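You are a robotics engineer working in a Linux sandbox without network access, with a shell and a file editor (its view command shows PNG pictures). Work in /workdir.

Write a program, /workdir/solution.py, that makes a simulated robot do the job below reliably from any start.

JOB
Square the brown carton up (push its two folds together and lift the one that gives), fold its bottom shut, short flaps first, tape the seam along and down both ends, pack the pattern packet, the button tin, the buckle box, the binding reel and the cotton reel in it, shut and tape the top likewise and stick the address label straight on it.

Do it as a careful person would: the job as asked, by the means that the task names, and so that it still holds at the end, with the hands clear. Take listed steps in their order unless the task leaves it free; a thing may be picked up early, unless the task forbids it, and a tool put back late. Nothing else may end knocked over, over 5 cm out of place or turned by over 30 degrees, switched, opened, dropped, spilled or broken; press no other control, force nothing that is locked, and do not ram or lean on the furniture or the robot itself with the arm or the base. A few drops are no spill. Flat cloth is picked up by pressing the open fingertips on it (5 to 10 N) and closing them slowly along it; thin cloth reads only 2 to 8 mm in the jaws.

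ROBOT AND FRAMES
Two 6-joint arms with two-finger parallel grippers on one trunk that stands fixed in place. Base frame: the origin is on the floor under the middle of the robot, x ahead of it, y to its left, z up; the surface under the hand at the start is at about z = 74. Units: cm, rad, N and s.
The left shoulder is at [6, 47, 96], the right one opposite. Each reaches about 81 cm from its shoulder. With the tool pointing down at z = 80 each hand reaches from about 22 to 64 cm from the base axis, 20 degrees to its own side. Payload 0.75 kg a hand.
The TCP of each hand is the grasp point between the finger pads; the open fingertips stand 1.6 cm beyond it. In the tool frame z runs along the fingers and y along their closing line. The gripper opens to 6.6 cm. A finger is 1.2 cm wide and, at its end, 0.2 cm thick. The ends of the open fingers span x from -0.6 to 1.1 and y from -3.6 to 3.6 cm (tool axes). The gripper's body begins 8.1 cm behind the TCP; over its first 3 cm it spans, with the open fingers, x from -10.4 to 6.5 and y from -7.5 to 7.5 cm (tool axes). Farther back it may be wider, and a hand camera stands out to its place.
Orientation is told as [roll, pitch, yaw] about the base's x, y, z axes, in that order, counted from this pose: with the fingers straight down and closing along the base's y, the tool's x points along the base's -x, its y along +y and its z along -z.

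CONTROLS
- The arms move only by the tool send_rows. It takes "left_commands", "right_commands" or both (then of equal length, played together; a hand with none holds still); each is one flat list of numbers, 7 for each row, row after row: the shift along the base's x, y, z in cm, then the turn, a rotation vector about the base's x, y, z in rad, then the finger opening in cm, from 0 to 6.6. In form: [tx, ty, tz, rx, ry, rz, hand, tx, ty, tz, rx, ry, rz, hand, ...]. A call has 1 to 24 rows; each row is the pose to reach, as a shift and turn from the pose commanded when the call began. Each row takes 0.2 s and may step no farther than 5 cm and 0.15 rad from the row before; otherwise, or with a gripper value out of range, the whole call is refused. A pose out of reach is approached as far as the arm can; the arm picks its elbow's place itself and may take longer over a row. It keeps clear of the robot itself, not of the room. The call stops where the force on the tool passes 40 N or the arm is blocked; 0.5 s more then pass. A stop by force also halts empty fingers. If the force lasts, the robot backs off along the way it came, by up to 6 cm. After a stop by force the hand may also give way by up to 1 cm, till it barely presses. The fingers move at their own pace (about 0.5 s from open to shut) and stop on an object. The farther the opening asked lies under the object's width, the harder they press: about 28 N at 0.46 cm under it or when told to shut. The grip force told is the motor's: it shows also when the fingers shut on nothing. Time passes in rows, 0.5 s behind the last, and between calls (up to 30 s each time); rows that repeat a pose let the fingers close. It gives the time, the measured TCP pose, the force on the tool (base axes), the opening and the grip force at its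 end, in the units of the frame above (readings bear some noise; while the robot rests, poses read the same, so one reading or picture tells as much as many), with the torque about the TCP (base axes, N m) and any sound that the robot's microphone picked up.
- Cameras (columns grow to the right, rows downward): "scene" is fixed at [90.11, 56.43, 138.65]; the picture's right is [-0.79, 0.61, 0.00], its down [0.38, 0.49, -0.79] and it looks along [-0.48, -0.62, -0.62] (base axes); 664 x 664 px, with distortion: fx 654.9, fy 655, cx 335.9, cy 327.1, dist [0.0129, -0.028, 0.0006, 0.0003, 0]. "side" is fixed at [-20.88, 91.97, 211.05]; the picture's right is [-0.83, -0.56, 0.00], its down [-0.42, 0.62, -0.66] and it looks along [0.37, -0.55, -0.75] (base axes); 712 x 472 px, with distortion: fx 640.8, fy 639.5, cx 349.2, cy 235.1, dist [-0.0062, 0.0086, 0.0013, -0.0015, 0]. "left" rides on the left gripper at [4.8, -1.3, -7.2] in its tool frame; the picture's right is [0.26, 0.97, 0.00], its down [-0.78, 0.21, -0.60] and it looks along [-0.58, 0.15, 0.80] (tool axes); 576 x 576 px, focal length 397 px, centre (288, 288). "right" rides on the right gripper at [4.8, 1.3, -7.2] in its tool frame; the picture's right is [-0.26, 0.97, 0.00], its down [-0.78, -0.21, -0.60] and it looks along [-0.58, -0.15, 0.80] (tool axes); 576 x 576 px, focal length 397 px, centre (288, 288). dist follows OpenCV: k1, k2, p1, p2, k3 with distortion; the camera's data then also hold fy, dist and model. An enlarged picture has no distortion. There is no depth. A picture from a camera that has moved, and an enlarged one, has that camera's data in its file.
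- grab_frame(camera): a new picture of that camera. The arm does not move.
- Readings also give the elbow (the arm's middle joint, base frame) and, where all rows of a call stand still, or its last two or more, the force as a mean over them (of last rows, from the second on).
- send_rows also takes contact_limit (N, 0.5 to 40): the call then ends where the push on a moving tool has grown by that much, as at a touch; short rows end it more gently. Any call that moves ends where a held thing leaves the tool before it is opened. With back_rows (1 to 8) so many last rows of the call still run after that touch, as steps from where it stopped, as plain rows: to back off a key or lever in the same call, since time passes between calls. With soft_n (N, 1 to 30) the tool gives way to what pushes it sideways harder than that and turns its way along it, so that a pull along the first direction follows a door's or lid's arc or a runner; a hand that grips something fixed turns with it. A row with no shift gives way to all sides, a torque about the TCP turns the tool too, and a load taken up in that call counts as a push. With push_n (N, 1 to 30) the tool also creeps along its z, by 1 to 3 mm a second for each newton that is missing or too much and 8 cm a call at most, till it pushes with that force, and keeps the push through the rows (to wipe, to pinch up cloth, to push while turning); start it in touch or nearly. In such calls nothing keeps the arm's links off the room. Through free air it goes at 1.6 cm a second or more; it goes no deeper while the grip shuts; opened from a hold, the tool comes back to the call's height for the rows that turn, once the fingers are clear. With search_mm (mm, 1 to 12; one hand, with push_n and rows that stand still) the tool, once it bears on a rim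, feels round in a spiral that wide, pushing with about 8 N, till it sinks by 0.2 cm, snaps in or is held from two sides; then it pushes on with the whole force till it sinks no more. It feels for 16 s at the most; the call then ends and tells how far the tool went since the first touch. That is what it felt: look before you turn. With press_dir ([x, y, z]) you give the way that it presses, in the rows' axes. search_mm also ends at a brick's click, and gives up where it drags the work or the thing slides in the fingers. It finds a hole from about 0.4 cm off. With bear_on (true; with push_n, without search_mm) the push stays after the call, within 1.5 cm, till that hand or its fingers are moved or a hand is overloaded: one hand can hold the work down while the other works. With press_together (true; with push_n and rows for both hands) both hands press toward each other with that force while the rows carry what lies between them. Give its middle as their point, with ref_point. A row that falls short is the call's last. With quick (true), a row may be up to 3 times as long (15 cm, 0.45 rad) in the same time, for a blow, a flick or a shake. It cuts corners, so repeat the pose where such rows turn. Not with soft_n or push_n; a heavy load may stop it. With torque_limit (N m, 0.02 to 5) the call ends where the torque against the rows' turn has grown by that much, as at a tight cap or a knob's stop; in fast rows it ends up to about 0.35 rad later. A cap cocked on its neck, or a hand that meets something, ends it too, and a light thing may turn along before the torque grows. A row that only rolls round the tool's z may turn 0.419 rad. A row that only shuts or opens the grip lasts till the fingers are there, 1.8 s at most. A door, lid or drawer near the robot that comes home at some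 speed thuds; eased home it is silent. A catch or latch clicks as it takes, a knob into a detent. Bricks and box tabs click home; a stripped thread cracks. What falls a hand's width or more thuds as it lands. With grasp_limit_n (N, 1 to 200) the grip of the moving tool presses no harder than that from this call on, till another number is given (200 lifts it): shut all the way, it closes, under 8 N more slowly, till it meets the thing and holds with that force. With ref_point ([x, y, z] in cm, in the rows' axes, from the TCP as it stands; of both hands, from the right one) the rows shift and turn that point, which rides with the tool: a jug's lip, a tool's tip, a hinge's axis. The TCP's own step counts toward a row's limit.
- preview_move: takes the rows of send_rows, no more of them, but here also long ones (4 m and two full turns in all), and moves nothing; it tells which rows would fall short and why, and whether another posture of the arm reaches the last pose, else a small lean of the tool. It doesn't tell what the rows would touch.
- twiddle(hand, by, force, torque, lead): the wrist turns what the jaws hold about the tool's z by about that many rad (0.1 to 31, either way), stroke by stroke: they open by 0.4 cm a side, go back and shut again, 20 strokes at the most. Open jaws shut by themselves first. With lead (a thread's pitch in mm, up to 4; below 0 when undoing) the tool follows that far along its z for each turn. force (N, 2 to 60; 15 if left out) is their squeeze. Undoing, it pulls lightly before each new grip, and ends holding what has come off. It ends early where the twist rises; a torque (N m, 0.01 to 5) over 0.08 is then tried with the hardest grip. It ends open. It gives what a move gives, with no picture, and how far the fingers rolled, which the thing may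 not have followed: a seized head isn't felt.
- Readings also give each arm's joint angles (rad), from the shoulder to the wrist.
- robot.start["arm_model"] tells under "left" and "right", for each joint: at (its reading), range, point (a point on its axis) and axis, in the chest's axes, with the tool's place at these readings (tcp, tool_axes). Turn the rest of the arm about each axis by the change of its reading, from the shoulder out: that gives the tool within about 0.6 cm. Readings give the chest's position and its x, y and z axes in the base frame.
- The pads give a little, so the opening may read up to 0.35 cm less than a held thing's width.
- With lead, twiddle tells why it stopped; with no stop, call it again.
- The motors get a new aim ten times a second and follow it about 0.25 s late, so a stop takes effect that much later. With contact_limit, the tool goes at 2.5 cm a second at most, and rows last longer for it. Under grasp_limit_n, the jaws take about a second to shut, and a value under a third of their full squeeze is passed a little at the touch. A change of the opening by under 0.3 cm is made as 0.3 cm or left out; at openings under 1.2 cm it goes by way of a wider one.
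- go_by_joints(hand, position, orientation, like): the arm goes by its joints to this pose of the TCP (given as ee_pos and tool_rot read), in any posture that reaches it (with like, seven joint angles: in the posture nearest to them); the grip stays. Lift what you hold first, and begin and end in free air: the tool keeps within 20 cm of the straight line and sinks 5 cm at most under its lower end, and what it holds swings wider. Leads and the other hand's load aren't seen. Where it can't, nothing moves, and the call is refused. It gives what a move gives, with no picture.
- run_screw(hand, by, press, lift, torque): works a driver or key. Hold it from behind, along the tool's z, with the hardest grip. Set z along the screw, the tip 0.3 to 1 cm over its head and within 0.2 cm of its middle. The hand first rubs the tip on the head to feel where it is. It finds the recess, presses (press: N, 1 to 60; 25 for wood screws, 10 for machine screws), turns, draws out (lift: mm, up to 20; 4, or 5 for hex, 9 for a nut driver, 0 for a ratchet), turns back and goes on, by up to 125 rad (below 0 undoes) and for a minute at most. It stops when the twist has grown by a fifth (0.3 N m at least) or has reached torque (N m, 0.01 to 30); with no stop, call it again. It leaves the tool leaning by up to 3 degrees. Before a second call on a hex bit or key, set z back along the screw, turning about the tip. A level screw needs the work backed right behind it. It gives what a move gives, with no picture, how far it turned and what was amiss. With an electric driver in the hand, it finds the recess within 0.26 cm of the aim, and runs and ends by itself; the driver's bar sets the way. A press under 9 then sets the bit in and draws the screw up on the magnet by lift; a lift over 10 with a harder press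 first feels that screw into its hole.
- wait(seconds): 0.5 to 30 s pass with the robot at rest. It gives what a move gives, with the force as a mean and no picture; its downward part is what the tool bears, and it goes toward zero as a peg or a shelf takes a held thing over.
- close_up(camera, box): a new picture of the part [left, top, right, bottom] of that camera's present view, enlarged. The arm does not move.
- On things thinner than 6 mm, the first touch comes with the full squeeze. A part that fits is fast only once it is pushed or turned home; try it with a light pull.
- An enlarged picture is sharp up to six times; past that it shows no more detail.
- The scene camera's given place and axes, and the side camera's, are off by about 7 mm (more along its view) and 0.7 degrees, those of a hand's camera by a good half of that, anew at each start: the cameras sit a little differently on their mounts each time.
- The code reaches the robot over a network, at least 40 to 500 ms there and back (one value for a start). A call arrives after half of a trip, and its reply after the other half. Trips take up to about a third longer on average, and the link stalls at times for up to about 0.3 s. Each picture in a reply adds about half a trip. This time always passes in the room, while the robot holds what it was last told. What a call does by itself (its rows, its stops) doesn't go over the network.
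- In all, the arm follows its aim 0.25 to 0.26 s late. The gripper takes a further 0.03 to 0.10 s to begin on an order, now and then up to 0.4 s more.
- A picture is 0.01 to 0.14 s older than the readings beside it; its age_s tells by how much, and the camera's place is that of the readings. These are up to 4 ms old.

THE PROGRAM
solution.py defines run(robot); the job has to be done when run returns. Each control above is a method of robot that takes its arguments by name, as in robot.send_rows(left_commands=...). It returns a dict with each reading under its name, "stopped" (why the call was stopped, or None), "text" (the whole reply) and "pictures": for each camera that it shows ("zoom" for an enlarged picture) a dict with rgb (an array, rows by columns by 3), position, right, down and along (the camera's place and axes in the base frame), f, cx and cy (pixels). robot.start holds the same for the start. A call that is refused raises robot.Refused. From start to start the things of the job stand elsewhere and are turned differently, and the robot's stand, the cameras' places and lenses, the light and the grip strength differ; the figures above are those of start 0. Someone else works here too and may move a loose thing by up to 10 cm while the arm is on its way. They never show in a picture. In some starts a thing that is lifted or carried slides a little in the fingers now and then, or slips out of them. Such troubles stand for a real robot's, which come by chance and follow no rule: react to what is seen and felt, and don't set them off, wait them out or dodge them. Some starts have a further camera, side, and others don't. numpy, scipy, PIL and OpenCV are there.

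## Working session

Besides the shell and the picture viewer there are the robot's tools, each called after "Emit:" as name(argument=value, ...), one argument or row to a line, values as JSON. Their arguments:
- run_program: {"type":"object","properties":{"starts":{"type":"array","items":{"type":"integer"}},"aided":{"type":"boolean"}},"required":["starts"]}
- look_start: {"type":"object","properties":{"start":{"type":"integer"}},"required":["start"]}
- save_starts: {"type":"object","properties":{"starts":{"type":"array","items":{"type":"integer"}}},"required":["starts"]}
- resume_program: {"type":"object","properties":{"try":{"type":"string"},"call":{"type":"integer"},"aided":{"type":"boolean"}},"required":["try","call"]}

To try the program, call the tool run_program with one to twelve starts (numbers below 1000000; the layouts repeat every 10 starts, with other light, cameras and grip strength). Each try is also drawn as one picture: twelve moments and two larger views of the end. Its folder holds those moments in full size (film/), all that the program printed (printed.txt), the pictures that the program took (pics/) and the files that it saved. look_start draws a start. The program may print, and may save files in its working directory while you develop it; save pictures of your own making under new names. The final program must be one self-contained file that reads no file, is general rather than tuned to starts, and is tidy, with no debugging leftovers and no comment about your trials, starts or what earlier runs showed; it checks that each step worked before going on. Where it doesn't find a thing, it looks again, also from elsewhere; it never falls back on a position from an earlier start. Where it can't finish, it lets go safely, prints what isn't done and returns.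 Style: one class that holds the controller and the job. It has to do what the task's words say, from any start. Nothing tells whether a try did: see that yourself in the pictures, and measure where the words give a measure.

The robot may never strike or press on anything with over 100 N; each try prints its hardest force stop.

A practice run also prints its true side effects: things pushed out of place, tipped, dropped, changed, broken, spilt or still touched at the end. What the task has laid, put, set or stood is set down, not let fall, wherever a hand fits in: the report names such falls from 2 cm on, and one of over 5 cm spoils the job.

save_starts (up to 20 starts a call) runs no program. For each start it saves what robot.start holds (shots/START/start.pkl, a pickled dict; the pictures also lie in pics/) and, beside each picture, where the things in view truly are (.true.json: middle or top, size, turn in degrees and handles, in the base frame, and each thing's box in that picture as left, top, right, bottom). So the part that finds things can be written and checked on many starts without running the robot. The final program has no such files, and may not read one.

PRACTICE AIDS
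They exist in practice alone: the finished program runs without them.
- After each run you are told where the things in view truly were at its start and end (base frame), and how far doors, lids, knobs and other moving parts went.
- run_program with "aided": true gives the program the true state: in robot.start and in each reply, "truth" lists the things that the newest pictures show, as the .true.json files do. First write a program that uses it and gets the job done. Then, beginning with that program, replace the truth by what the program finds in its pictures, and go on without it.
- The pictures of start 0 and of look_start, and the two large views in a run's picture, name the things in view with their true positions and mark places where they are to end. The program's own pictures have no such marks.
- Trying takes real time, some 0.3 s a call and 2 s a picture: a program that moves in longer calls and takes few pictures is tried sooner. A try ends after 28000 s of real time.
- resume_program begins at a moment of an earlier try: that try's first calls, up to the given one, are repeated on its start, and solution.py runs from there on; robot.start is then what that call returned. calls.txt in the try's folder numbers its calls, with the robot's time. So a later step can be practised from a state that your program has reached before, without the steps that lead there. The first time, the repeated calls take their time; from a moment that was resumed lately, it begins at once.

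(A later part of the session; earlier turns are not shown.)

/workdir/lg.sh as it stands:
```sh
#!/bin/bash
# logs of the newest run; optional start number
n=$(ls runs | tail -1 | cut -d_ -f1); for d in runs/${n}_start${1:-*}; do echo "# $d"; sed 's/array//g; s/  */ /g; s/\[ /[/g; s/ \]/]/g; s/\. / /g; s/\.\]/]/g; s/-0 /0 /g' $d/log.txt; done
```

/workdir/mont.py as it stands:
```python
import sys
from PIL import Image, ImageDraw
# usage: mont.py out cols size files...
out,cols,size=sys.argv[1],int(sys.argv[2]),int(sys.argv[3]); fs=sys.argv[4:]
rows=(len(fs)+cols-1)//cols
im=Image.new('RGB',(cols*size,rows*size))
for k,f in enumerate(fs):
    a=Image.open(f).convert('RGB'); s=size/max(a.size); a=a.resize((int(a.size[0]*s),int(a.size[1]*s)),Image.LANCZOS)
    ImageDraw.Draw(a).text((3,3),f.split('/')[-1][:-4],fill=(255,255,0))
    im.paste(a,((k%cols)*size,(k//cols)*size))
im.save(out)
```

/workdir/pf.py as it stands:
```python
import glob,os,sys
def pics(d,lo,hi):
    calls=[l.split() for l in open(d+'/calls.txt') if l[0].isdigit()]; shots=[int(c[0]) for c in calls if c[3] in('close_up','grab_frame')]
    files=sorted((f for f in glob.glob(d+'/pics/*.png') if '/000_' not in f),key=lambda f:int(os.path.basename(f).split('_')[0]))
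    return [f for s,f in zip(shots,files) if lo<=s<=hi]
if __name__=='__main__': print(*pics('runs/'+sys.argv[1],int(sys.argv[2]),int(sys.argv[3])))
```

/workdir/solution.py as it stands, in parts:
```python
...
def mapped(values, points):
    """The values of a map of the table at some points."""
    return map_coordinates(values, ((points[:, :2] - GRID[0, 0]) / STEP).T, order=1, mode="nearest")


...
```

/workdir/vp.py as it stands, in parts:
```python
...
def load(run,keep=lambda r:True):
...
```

View /workdir/v/m.png

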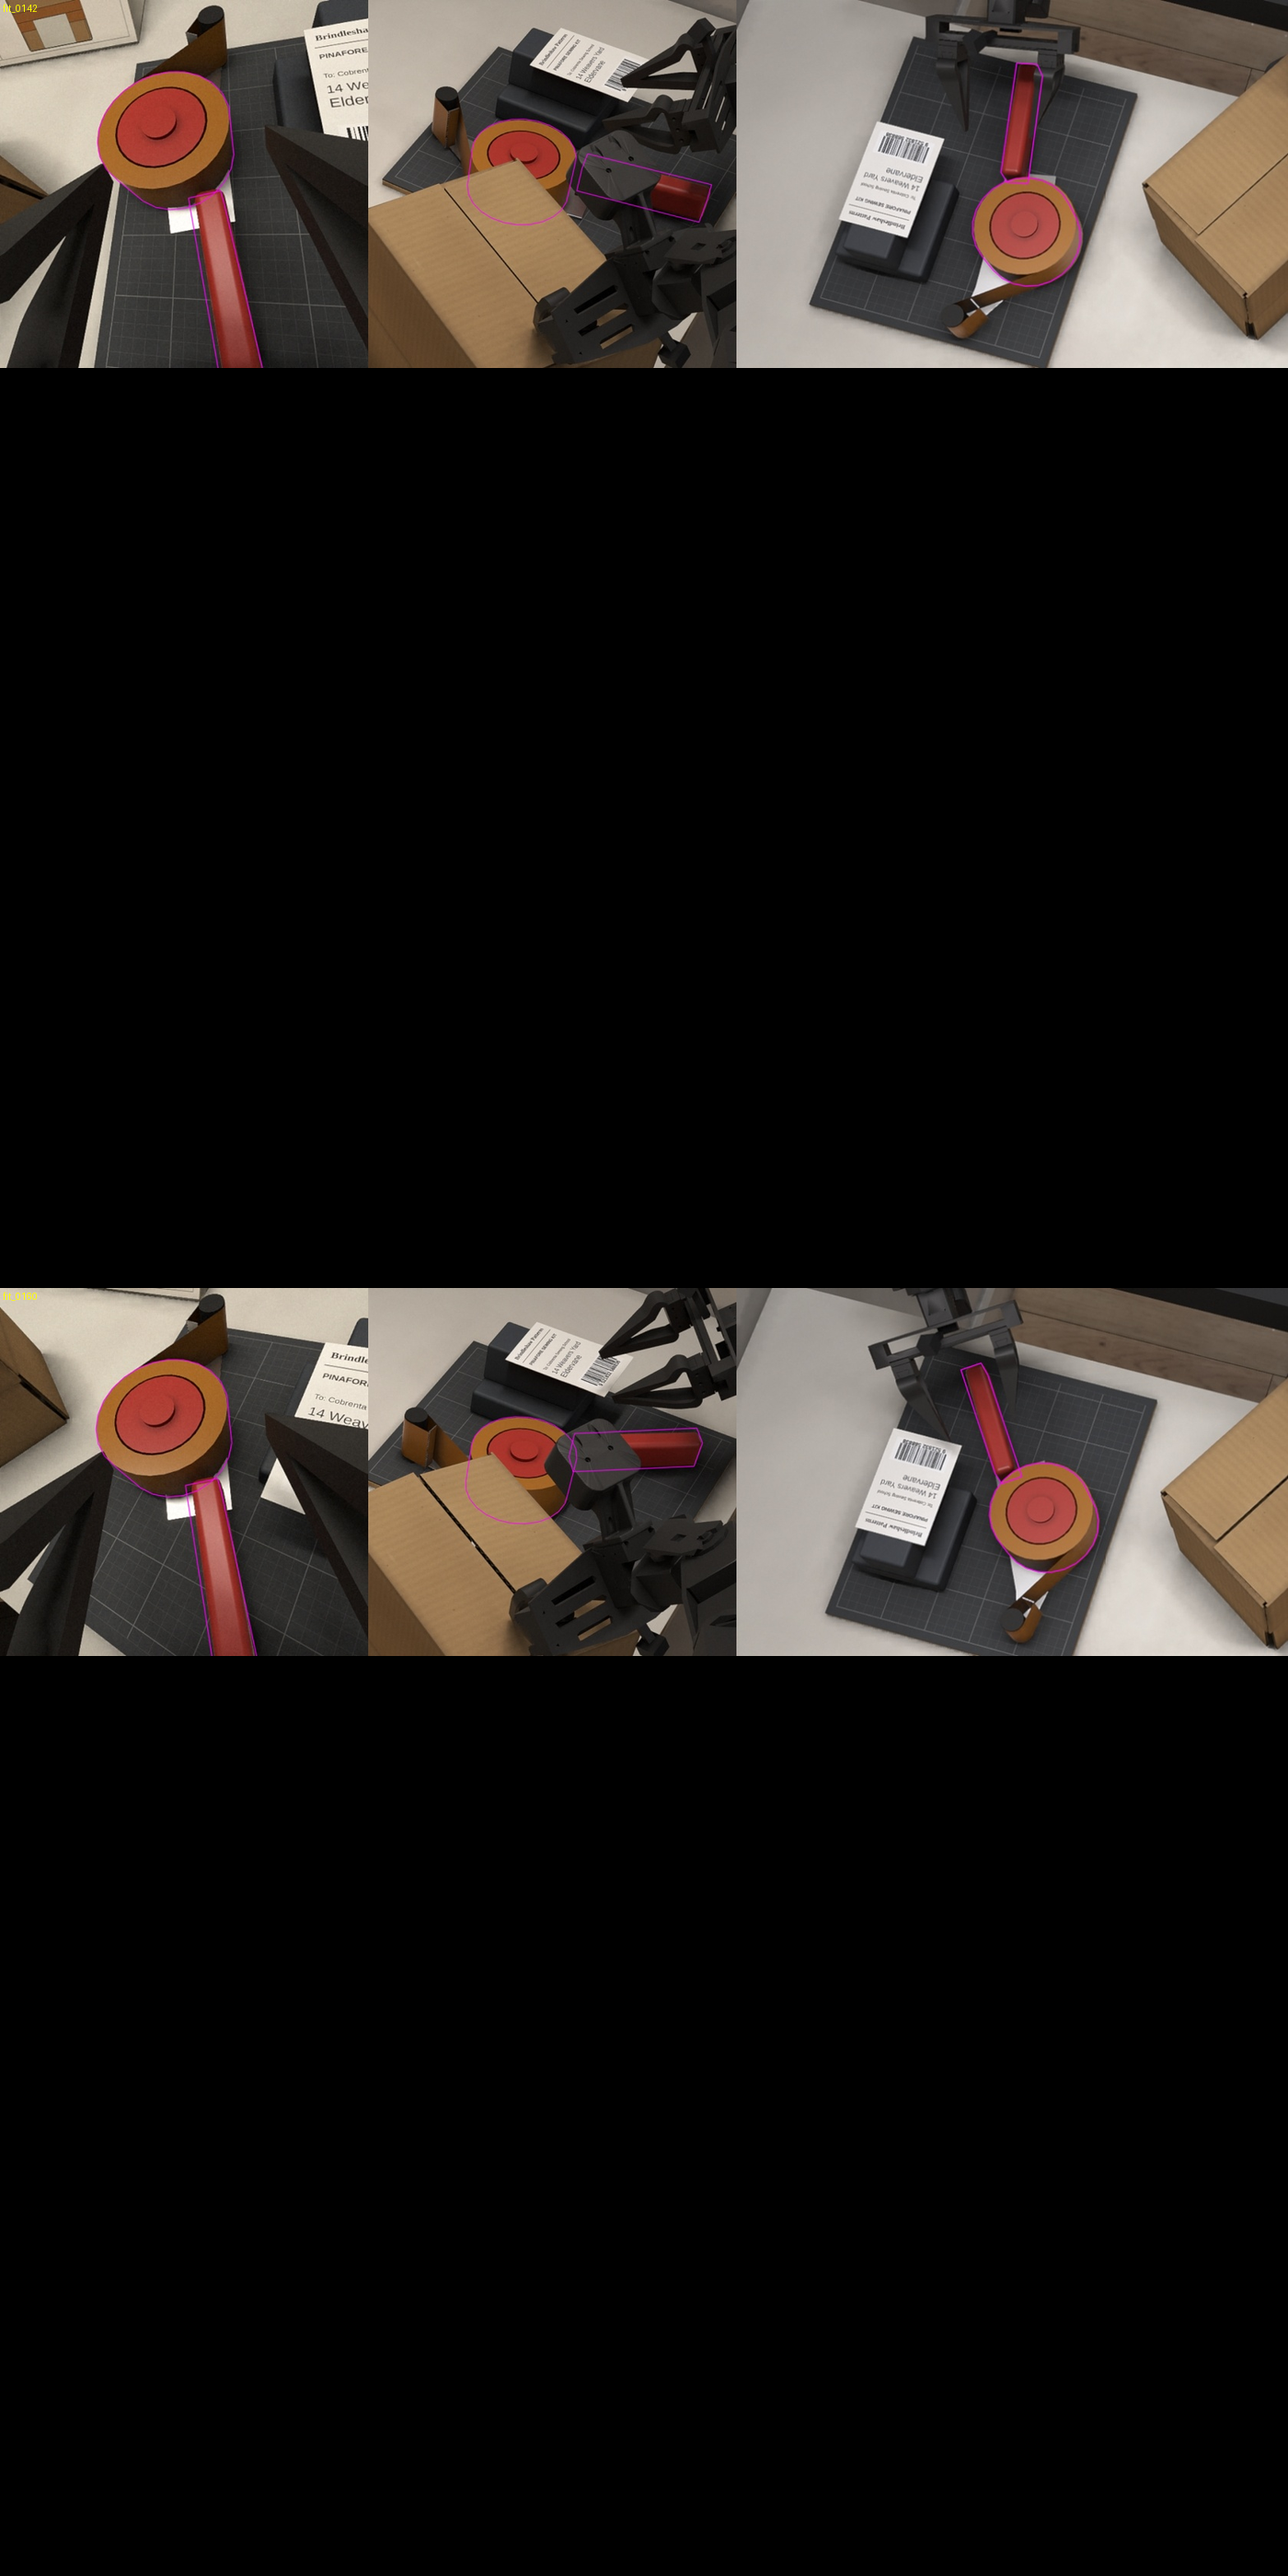

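```bash
cd /workdir && ./lg.sh 238 | sed -n '/DROP left/,/TRUTH/p' | grep -v 'fit \[.*th=\|put gap' | sed 's/ th=.*//' | cut -c1-140 | head -48; ls runs/077_start238/fit_02[6-9]*.jpg runs/077_start238/fit_03[0-7]*.jpg | tr '\n' ' '
```

```text
#250 DROP left row 6/13 tips [51.4 15.4 94.4]
#256 fit [39.4 -0.8 88.4 88.1 -16.9 1 -18.8 1.6] v2 0.00 L58 
#258 search pattern packet [26.5 9 110] 0.32
#260 search pattern packet [26.5 9 110] 0.32
#262 fit [27.9 8.6 86.4 74.3] v1 0.02 L13 pattern packet err[-26.7 -15.2 -0.3] yaw -98.0
#264 fit [28.3 8.3 88.3 74.6] v1 0.01 L11 pattern packet err[-26.3 -15.5 0] yaw -98.0
#265 fingers free [36 33.4] support 74.0 lean [-6 -0] room 18.5
 MOVED #267 brown carton [46.9 -0.2 79.2] [47.4 -1.8 79.3] near20
 !! #267 put_in:1706 stopped in row 2 (left hand): the force on the tool passed its limit at 46 N (the readings
#267 pattern packet gap 6.58 0.0 le[0 0 0]F[-1 2 2]
#273 fit [39.2 -2.1 88 88.2 -16.9 -0.1 -18.7 1.5] v2 0.00 L57 
#275 search pattern packet [26.5 9 110] 0.35
#277 search pattern packet [26.5 9 110] 0.35
#279 fit [27.9 11.5 89.2 74.6] v1 0.08 L10 pattern packet err[-26.7 -12.3 0] yaw -98.0
#281 fit [28.8 14 89 74.8] v1 0.04 L9 cotton reel err[-8.3 -25.7 -1.6] yaw -109.0
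#283 fit [28.8 13.1 89.2 74.8] v1 0.04 L6 cotton reel err[-8.3 -26.6 -1.6] yaw -109.0
#284 fingers free [9.6 12.2] support 74.0 lean [29 -0] room 0.0
#287 fit [29.2 14.2 89.2 74.7] v1 0.06 L8 cotton reel err[-7.9 -25.5 -1.7] yaw -109.0
#287 pattern packet gap 6.58 0.0 le[0 -0.1 0]F[1 -1 3]
#292 fit [39.3 -2.2 88 88.1 -16.9 -0.3 -18.6 1.6] v2 0.00 L58 
#294 search pattern packet [26 9 120] 0.43
#296 fit [28 11.7 89.2 74.8] v1 0.11 L12 pattern packet err[-26.6 -12.1 0.2] yaw -98.0
#298 fit [28.7 12.2 88.8 74.5] v1 0.05 L9 pattern packet err[-25.9 -11.6 -0.1] yaw -98.0
#299 fingers free [10.5 13.3] support 74.0 lean [29 -0] room 0.0
#302 fit [29 13.3 89.1 74.4] v1 0.07 L8 pattern packet err[-25.6 -10.5 -0.2] yaw -98.0
#302 pattern packet gap 6.58 0.2 le[0 0 0.1]F[0 0 3]
#307 fit [39.3 -2.2 88.1 88.1 -17 -0.2 -19.2 1.7] v2 0.00 L56 
#309 search pattern packet [26.5 9 120] 0.34
#311 search pattern packet [26.5 9 120] 0.34
#313 fit [27.9 10.2 89.3 74.8] v1 0.11 L11 pattern packet err[-26.7 -13.6 0.2] yaw -98.0
#315 fit [28.5 10.8 88.8 74.2] v1 0.05 L10 pattern packet err[-26.1 -13 -0.4] yaw -98.0
#316 fingers free [11.8 14.5] support 74.0 lean [34 0.1] room 0.0
#320 fit [28.9 11.9 89.2 74] v1 0.04 L9 pattern packet err[-25.7 -11.9 -0.6] yaw -98.0
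#320 pattern packet gap 6.58 0.0 le[0.3 0.1 -0.1]F[2 0 3]
#325 fit [39.3 -2.2 88 88.1 -16.7 -0.4 -18.6 1.8] v2 0.00 L58 
#327 search pattern packet [27.5 9.5 90] 0.16
#329 search pattern packet [27.5 9.5 90] 0.16
#332 search pattern packet [27.5 11 80] 0.20
#335 fit [28.5 11 89.2 74] v1 0.04 L10 pattern packet err[-26.1 -12.8 -0.6] yaw -98.0
#336 fingers free [11.5 14.3] support 74.0 lean [34 0.1] room 0.0
#340 fit [28.8 12.2 89.2 73.8] v1 0.02 L9 pattern packet err[-25.8 -11.6 -0.8] yaw -98.0
#340 pattern packet gap 6.58 0.0 le[0.1 0 -0.2]F[3 -1 0]
#345 fit [39.3 -2.2 88 88.1 -16.8 0.2 -18.8 1.5] v2 0.00 L55 
#347 search pattern packet [26.5 9 120] 0.37
#349 search pattern packet [26.5 9 120] 0.37
#351 fit [27.9 10.5 89.4 74.9] v1 0.11 L10 pattern packet err[-26.7 -13.3 0.3] yaw -98.0
#353 fit [28.6 11.8 88.6 74.4] v1 0.02 L11 pattern packet err[-26 -12 -0.2] yaw -98.0
#354 fingers free [10.9 13.4] support 74.0 lean [29 -0] room 0.0
runs/077_start238/fit_0262.jpg runs/077_start238/fit_0264.jpg runs/077_start238/fit_0273.jpg runs/077_start238/fit_0279.jpg runs/077_start238/fit_0281.jpg runs/077_start238/fit_0283.jpg runs/077_start238/fit_0287.jpg runs/077_start238/fit_0292.jpg runs/077_start238/fit_0296.jpg runs/077_start238/fit_0298.jpg runs/077_start238/fit_0302.jpg runs/077_start238/fit_0307.jpg runs/077_start238/fit_0313.jpg runs/077_start238/fit_0315.jpg runs/077_start238/fit_0320.jpg runs/077_start238/fit_0325.jpg runs/077_start238/fit_0335.jpg runs/077_start238/fit_0340.jpg runs/077_start238/fit_0345.jpg runs/077_start238/fit_0351.jpg runs/077_start238/fit_0353.jpg runs/077_start238/fit_0358.jpg runs/077_start238/fit_0365.jpg runs/077_start238/fit_0371.jpg runs/077_start238/fit_0373.jpg 
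```

```bash
cd /workdir && python3 pf.py 077_start237 587 600; python3 pf.py 077_start240 368 380;  python3 pf.py 077_start238 256 260; python3 pf.py 077_start237 256 264; python3 pf.py 077_start231 298 330; cat t76.py | head -30; grep -n "^def search" -A32 src/05_sight.py
```

```text
runs/077_start237/pics/640_zoom.png runs/077_start237/pics/641_zoom.png runs/077_start237/pics/643_left.png runs/077_start237/pics/646_left.png runs/077_start237/pics/650_left.png runs/077_start237/pics/653_left.png
runs/077_start240/pics/413_zoom.png runs/077_start240/pics/414_zoom.png runs/077_start240/pics/416_left.png runs/077_start240/pics/420_left.png runs/077_start240/pics/423_left.png runs/077_start240/pics/426_left.png
runs/077_start238/pics/297_zoom.png runs/077_start238/pics/298_zoom.png runs/077_start238/pics/299_zoom.png runs/077_start238/pics/301_left.png
runs/077_start237/pics/297_zoom.png runs/077_start237/pics/298_zoom.png runs/077_start237/pics/299_zoom.png runs/077_start237/pics/301_left.png runs/077_start237/pics/303_left.png runs/077_start237/pics/305_zoom.png
runs/077_start231/pics/339_zoom.png runs/077_start231/pics/340_zoom.png runs/077_start231/pics/342_left.png runs/077_start231/pics/345_left.png runs/077_start231/pics/348_left.png runs/077_start231/pics/352_left.png runs/077_start231/pics/354_left.png runs/077_start231/pics/355_zoom.png runs/077_start231/pics/356_zoom.png runs/077_start231/pics/358_left.png runs/077_start231/pics/361_left.png runs/077_start231/pics/366_left.png runs/077_start231/pics/369_left.png runs/077_start231/pics/371_left.png
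import vp, solution as m, numpy as np, cv2, glob, pickle, json, vis
from PIL import Image
from solution import *
def ink(view):
    light, red, yellow = np.nan_to_num(view.light), view.red, view.yellow
    centimetre = view.f / (view.origin[2] - TABLE)
    paper = cv2.morphologyEx(light, cv2.MORPH_CLOSE, np.ones((2 * int(0.2 * centimetre) + 3,) * 2, np.uint8))
    thing = (light < 0.78 * paper) & (paper > 0.45) | (red > 0.45) & (yellow < 0.75 * red)
    thing = cleaned(grown(grown(thing, 0.8*centimetre), -0.8*centimetre), 0.4*centimetre)
    return thing, ~thing & np.isfinite(view.light)
def shape(x,y,yaw,support=BOARD): return [block(vec(x,y,support+2),turn(UP,yaw),(11.6,4.0,0.02))]
ims=[]
for d in sorted(glob.glob('runs/075_*')):
    R=vp.load(d[5:],lambda r:r['tag']=='shape' and len(r['views'])==1 and len(r['x'])==4)
    st=pickle.load(open(sorted(glob.glob(d+'/state_*'))[1],'rb'))
    print(d,[round(float(mapped(st['free'],r['x'][None])[0]),1) for r in R[::2]])
    for r in R[:2]:
        v=r['views'][0]; x,a,L=m._match([v],ink,shape,[r['x']+(0.7,-0.5,6,0)],[3,3,15,0.3],(1.2,4,12))
        e=x-r['x']; print('  ',vec(e[:3]@vec(*heading(x[2])[:2],0),e[:3]@vec(*heading(x[2]+90)[:2],0),e[2],e[3]),round(a,2),round(L))
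        if r is R[0] and len(ims)<6: ims.append(vp.paint(v,ink,shape(*x)))
P='runs/076_start1007/pics/'
for f,c in (('304_zoom','scene'),('306_zoom','scene'),('307_zoom','side'),('311_left','left'),('314_left','left')):
    w=tones(np.array(Image.open(P+f'000_{c}.png').convert('RGB')))[3]
    v=vis.mkview(dict(json.load(open(P+f+'.json')),rgb=np.array(Image.open(P+f+'.png').convert('RGB'))),w)
    pl,sh=search([v],Sought('',ink,ink,shape,BOARD+1.5,range(0,180,10)),np.linalg.norm(GRID-(50,22),axis=2)<30); print(f,pl,sh)
    ims.append(vp.paint(v,ink,shape(*pl)))
vp.sheet(ims,4,400)
179:def search(views, sought, region):
180-    """The x, y and yaw at which a shape best covers a thing and has backdrop round it, and how well it does so."""
181-    def average(*stamps):
182-        """The mean score under some stamps, each of which counts the same, wherever on the table they are put."""
183-        kernel = np.mean([stamp[2::5, 2::5] / stamp[2::5, 2::5].sum() for stamp in stamps], axis=0)
184-        return cv2.filter2D(score, -1, kernel.astype(np.float32), borderType=cv2.BORDER_CONSTANT)
185-
186-    _, signs, _, shape, height, yaws = sought
187-    maps = [np.nan_to_num(overhead(view, thing * 1.0 - backdrop, height))
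188-            for view in views for thing, backdrop in [signs(view)]]
189-    score, best = np.clip(np.sum(maps, axis=0), -1, 1), (-np.inf, None, 0)
190-    for yaw in yaws:
191-        stamps = [cv2.fillConvexPoly(np.zeros((141 * 5, 141 * 5), np.uint8),
192-                                     cv2.convexHull((solid[:, 1::-1] / STEP * 5 + 352).round().astype(np.int32)), 1)
193-                  for solid in shape(0, 0, yaw)]
194-        whole = np.any(stamps, axis=0)
195-        inner, ring = average(*(grown(stamp, -3) for stamp in stamps)), average(grown(whole, 14) & ~grown(whole, 4))
196-        merit = np.where(region, inner + np.minimum(inner, -ring), -2)
197-        at = np.unravel_index(np.argmax(merit), score.shape)
198-        if merit[at] > best[0]:
199-            best = (merit[at], vec(*GRID[at], yaw), min(inner[at], -ring[at]))
200-    return best[1:]
201-
202-
203-def tones(rgb, white=None):
204-    """Brightness, redness and yellowness of each pixel, against the white of the table."""
205-    colour = cv2.GaussianBlur(rgb.astype(np.float32), (0, 0), 0.8) + 2
206-    light, tint = colour.mean(axis=2), np.log(colour[..., :2] / colour[..., 1:])
207-    if white is None:
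208-        plain = (np.abs(tint).sum(axis=2) < 0.4) & (colour.max(axis=2) < 245)
209-        white = np.median(tint[plain & (light >= np.percentile(light[plain], 75))], axis=0)
210-    return light / np.percentile(light, 97), tint[..., 0] - white[0], tint[..., 1] - white[1], white
211-
```

```bash
cd /workdir && python3 mont.py v/m.png 4 340 runs/077_start237/pics/640_zoom.png runs/077_start237/pics/643_left.png runs/077_start240/pics/413_zoom.png runs/077_start240/pics/416_left.png runs/077_start238/pics/298_zoom.png runs/077_start237/pics/301_left.png runs/077_start231/pics/355_zoom.png runs/077_start231/pics/358_left.png; grep -h 'fit .*label err' runs/07[0-5]*/log.txt | grep -o ' L[0-9]*' | sort -k1.3n | uniq -c | tr '\n' ' '; echo; grep -h 'fit .*v1.*packet err' runs/07[0-5]*/log.txt | grep -o ' L[0-9]*' | sort -k1.3n | uniq -c | tr '\n' ' '; echo;  grep -h 'fit .*v1.*box err' runs/07[0-5]*/log.txt | grep -o ' L[0-9]*' | sort -k1.3n | uniq -c | tr '\n' ' '; sed -n 212,262p src/05_sight.py
```

```text
      1  L27       1  L34       1  L35       1  L37       1  L38       1  L39       3  L40       1  L41       3  L42       1  L44       1  L45       1  L46       4  L47       1  L48       4  L49       2  L50       1  L52       1  L53       2  L54       3  L55       2  L56       2  L57       2  L59       2  L60       1  L61       3  L62       1  L65       3  L66       1  L67       1  L68       3  L69       3  L70       3  L71       4  L76       2  L78       4  L79       1  L80       1  L81       1  L84       1  L86       2  L88       2  L89 
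      1  L12       1  L17       3  L18       2  L20       3  L21       3  L22       2  L23       2  L24       2  L25       1  L26       3  L27       3  L28       2  L29      13  L30      15  L31       6  L32       5  L33       3  L34       5  L35       1  L36       3  L37       1  L38       3  L39       2  L40       2  L41       5  L42       3  L43      10  L44       1  L45 
      1  L19       5  L20      14  L21      18  L22      15  L23      18  L24      17  L25 
def card_masks(view):
    """The pixels that show card, and those that show table, wall or floor."""
    light, red, yellow = view.light, view.red, view.yellow
    wooden = cv2.GaussianBlur(np.nan_to_num(1.22 * red - yellow), (0, 0), 3)
    card = (red > 0.12) & (yellow > 0.21) & (yellow < 0.6) & (light > 0.12) & (wooden < 0)
    bare = (red + yellow < 0.24) & (light > 0.45)
    floor = (red > 0.08) & (red < 0.3) & (light > 0.25) & (wooden > 0.012)
    return cleaned(card, 2), cleaned(bare) | cleaned(floor, 4)


def gun_masks(view):
    """The pixels of the tape gun's red handle and orange roll, and those that are surely something else."""
    warmth = view.red + view.yellow / 2
    return cleaned((warmth > 0.55) & (view.light > 0.1)), cleaned(warmth < 0.42)


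def colour_masks(colour):
    """Masks for a printed thing of some colour; pale things stand out only from the dark boards, sunlit or not."""
    def masks(view):
        light, red, yellow = view.light, view.red, view.yellow
        centimetre = view.f / (view.origin[2] - TABLE)
        brightest = cv2.dilate(cv2.blur(np.nan_to_num(light), (5, 5)),
                               np.ones((2 * int(2.5 * centimetre) + 1,) * 2, np.uint8))
        grey = (light < 0.65 * brightest) & (np.abs(red) < 0.09) & (yellow < 0.02)
        cream = (light > 0.42) & (np.abs(red - 0.03) < 0.06) & (np.abs(yellow - 0.09) < 0.07)
        white = (light > 0.62) & (np.abs(red) < 0.09) & (yellow < 0.2) & ~grey | cream
        crimson = (red > 0.45) & (yellow < 0.5 * red)
        thing = {"yellow": (yellow > 0.45) & (red < 0.33) & (light > 0.25),
                 "green": (red < -0.11) & (yellow > 0.03) & (light > 0.35),
                 "blue": (red < -0.14) & (yellow < -0.12) & (red + yellow < -0.32),
                 "red": crimson, "white": white, "pale": white | (red > 0.3),
                 "white on red": white & grown(cleaned(crimson), 3.6 * centimetre)}[colour]
        letter = np.ceil(centimetre / 4)
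        thing = cleaned(grown(grown(cleaned(thing), letter), -letter), letter / 2)
        dark = cleaned((light < 0.4) | (light < 0.62) & (red + yellow < -0.04) | grey, 2)
        backdrops = {"white": dark, "pale": dark, "white on red": np.isfinite(light) & ~white}
        return thing, ~thing & backdrops.get(colour, np.isfinite(light))
    return masks


def print_masks(view):
    """The pixels of white paper with print on it, and those that are not white."""
    centimetre = view.f / (view.origin[2] - FEEDER) * -view.axes[2, 2]
    light = np.nan_to_num(view.light)
    paper = cv2.morphologyEx(light, cv2.MORPH_CLOSE, np.ones((2 * int(0.25 * centimetre) + 3,) * 2, np.uint8))
    white = colour_masks("white")(view)[0]
    printed = white & cleaned(grown(grown(white, -1) & (light < 0.85 * paper), centimetre), 1.4 * centimetre)
    return printed, ~white & np.isfinite(view.light)
```

View /workdir/v/m.png

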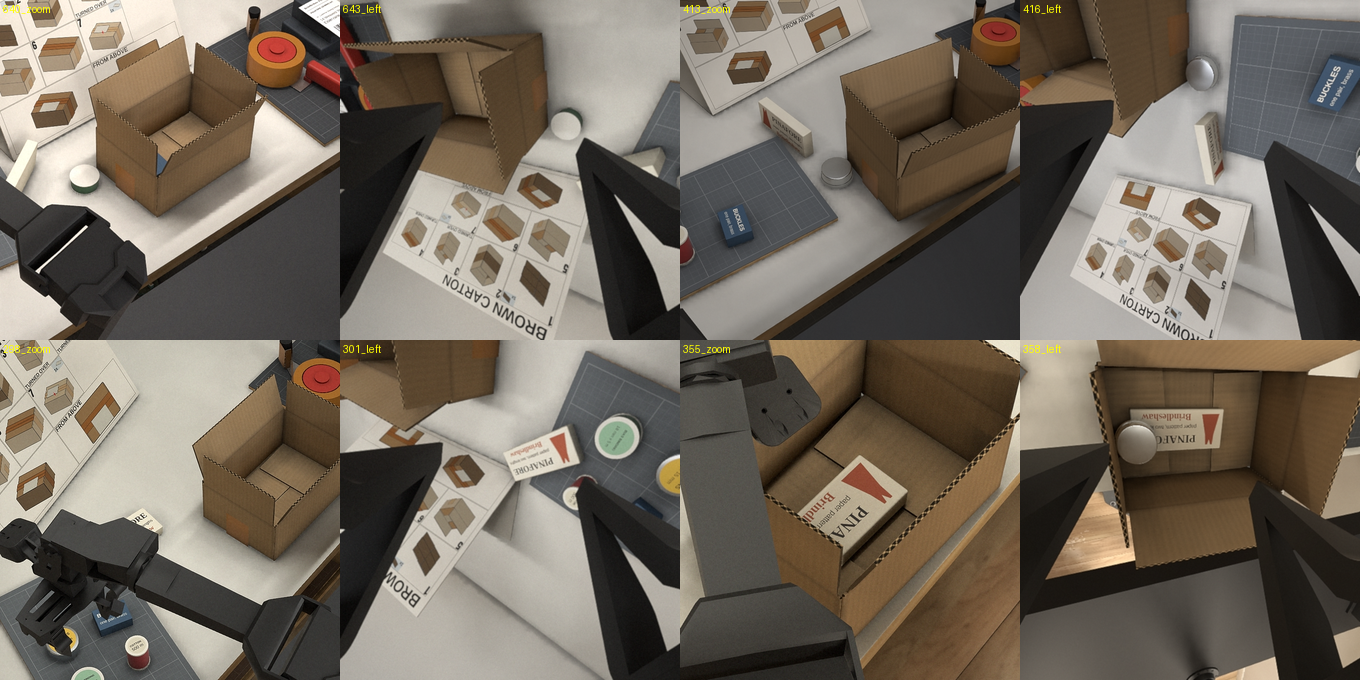

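```bash
cd /workdir && cat > t77.py <<'EOF'
import glob,pickle,re,numpy as np,solution as m
from solution import *
out=[]
for d in sorted(glob.glob('runs/07[0-7]_*')+glob.glob('runs/06[78]_*')):
    fs=sorted(glob.glob(d+'/state_*'))
    if len(fs)<7: continue
    st=pickle.load(open(fs[6],'rb'))
    if not st.get('picked'): continue
    c=mapped(st['free'],np.array(st['picked']))
    out.append((round(float(c[0]),1),round(float(c.max()),1),d[5:]))
out.sort(reverse=True); print(len(out),out[:8]); print(sorted(out,key=lambda o:-o[1])[:8])
EOF
python3 t77.py
```

```text
44 [(3.1, 3.1, '071_start190'), (2.4, 2.4, '071_start176'), (2.3, 2.3, '077_start230'), (2.2, 2.2, '075_start193'), (1.9, 1.9, '077_start236'), (1.8, 1.8, '071_start188'), (1.7, 2.2, '075_start210'), (1.7, 1.7, '075_start205')]
[(-0.0, 6.1, '075_start206'), (3.1, 3.1, '071_start190'), (2.4, 2.4, '071_start176'), (2.3, 2.3, '077_start230'), (2.2, 2.2, '075_start193'), (1.7, 2.2, '075_start210'), (1.9, 1.9, '077_start236'), (1.8, 1.8, '071_start188')]
```

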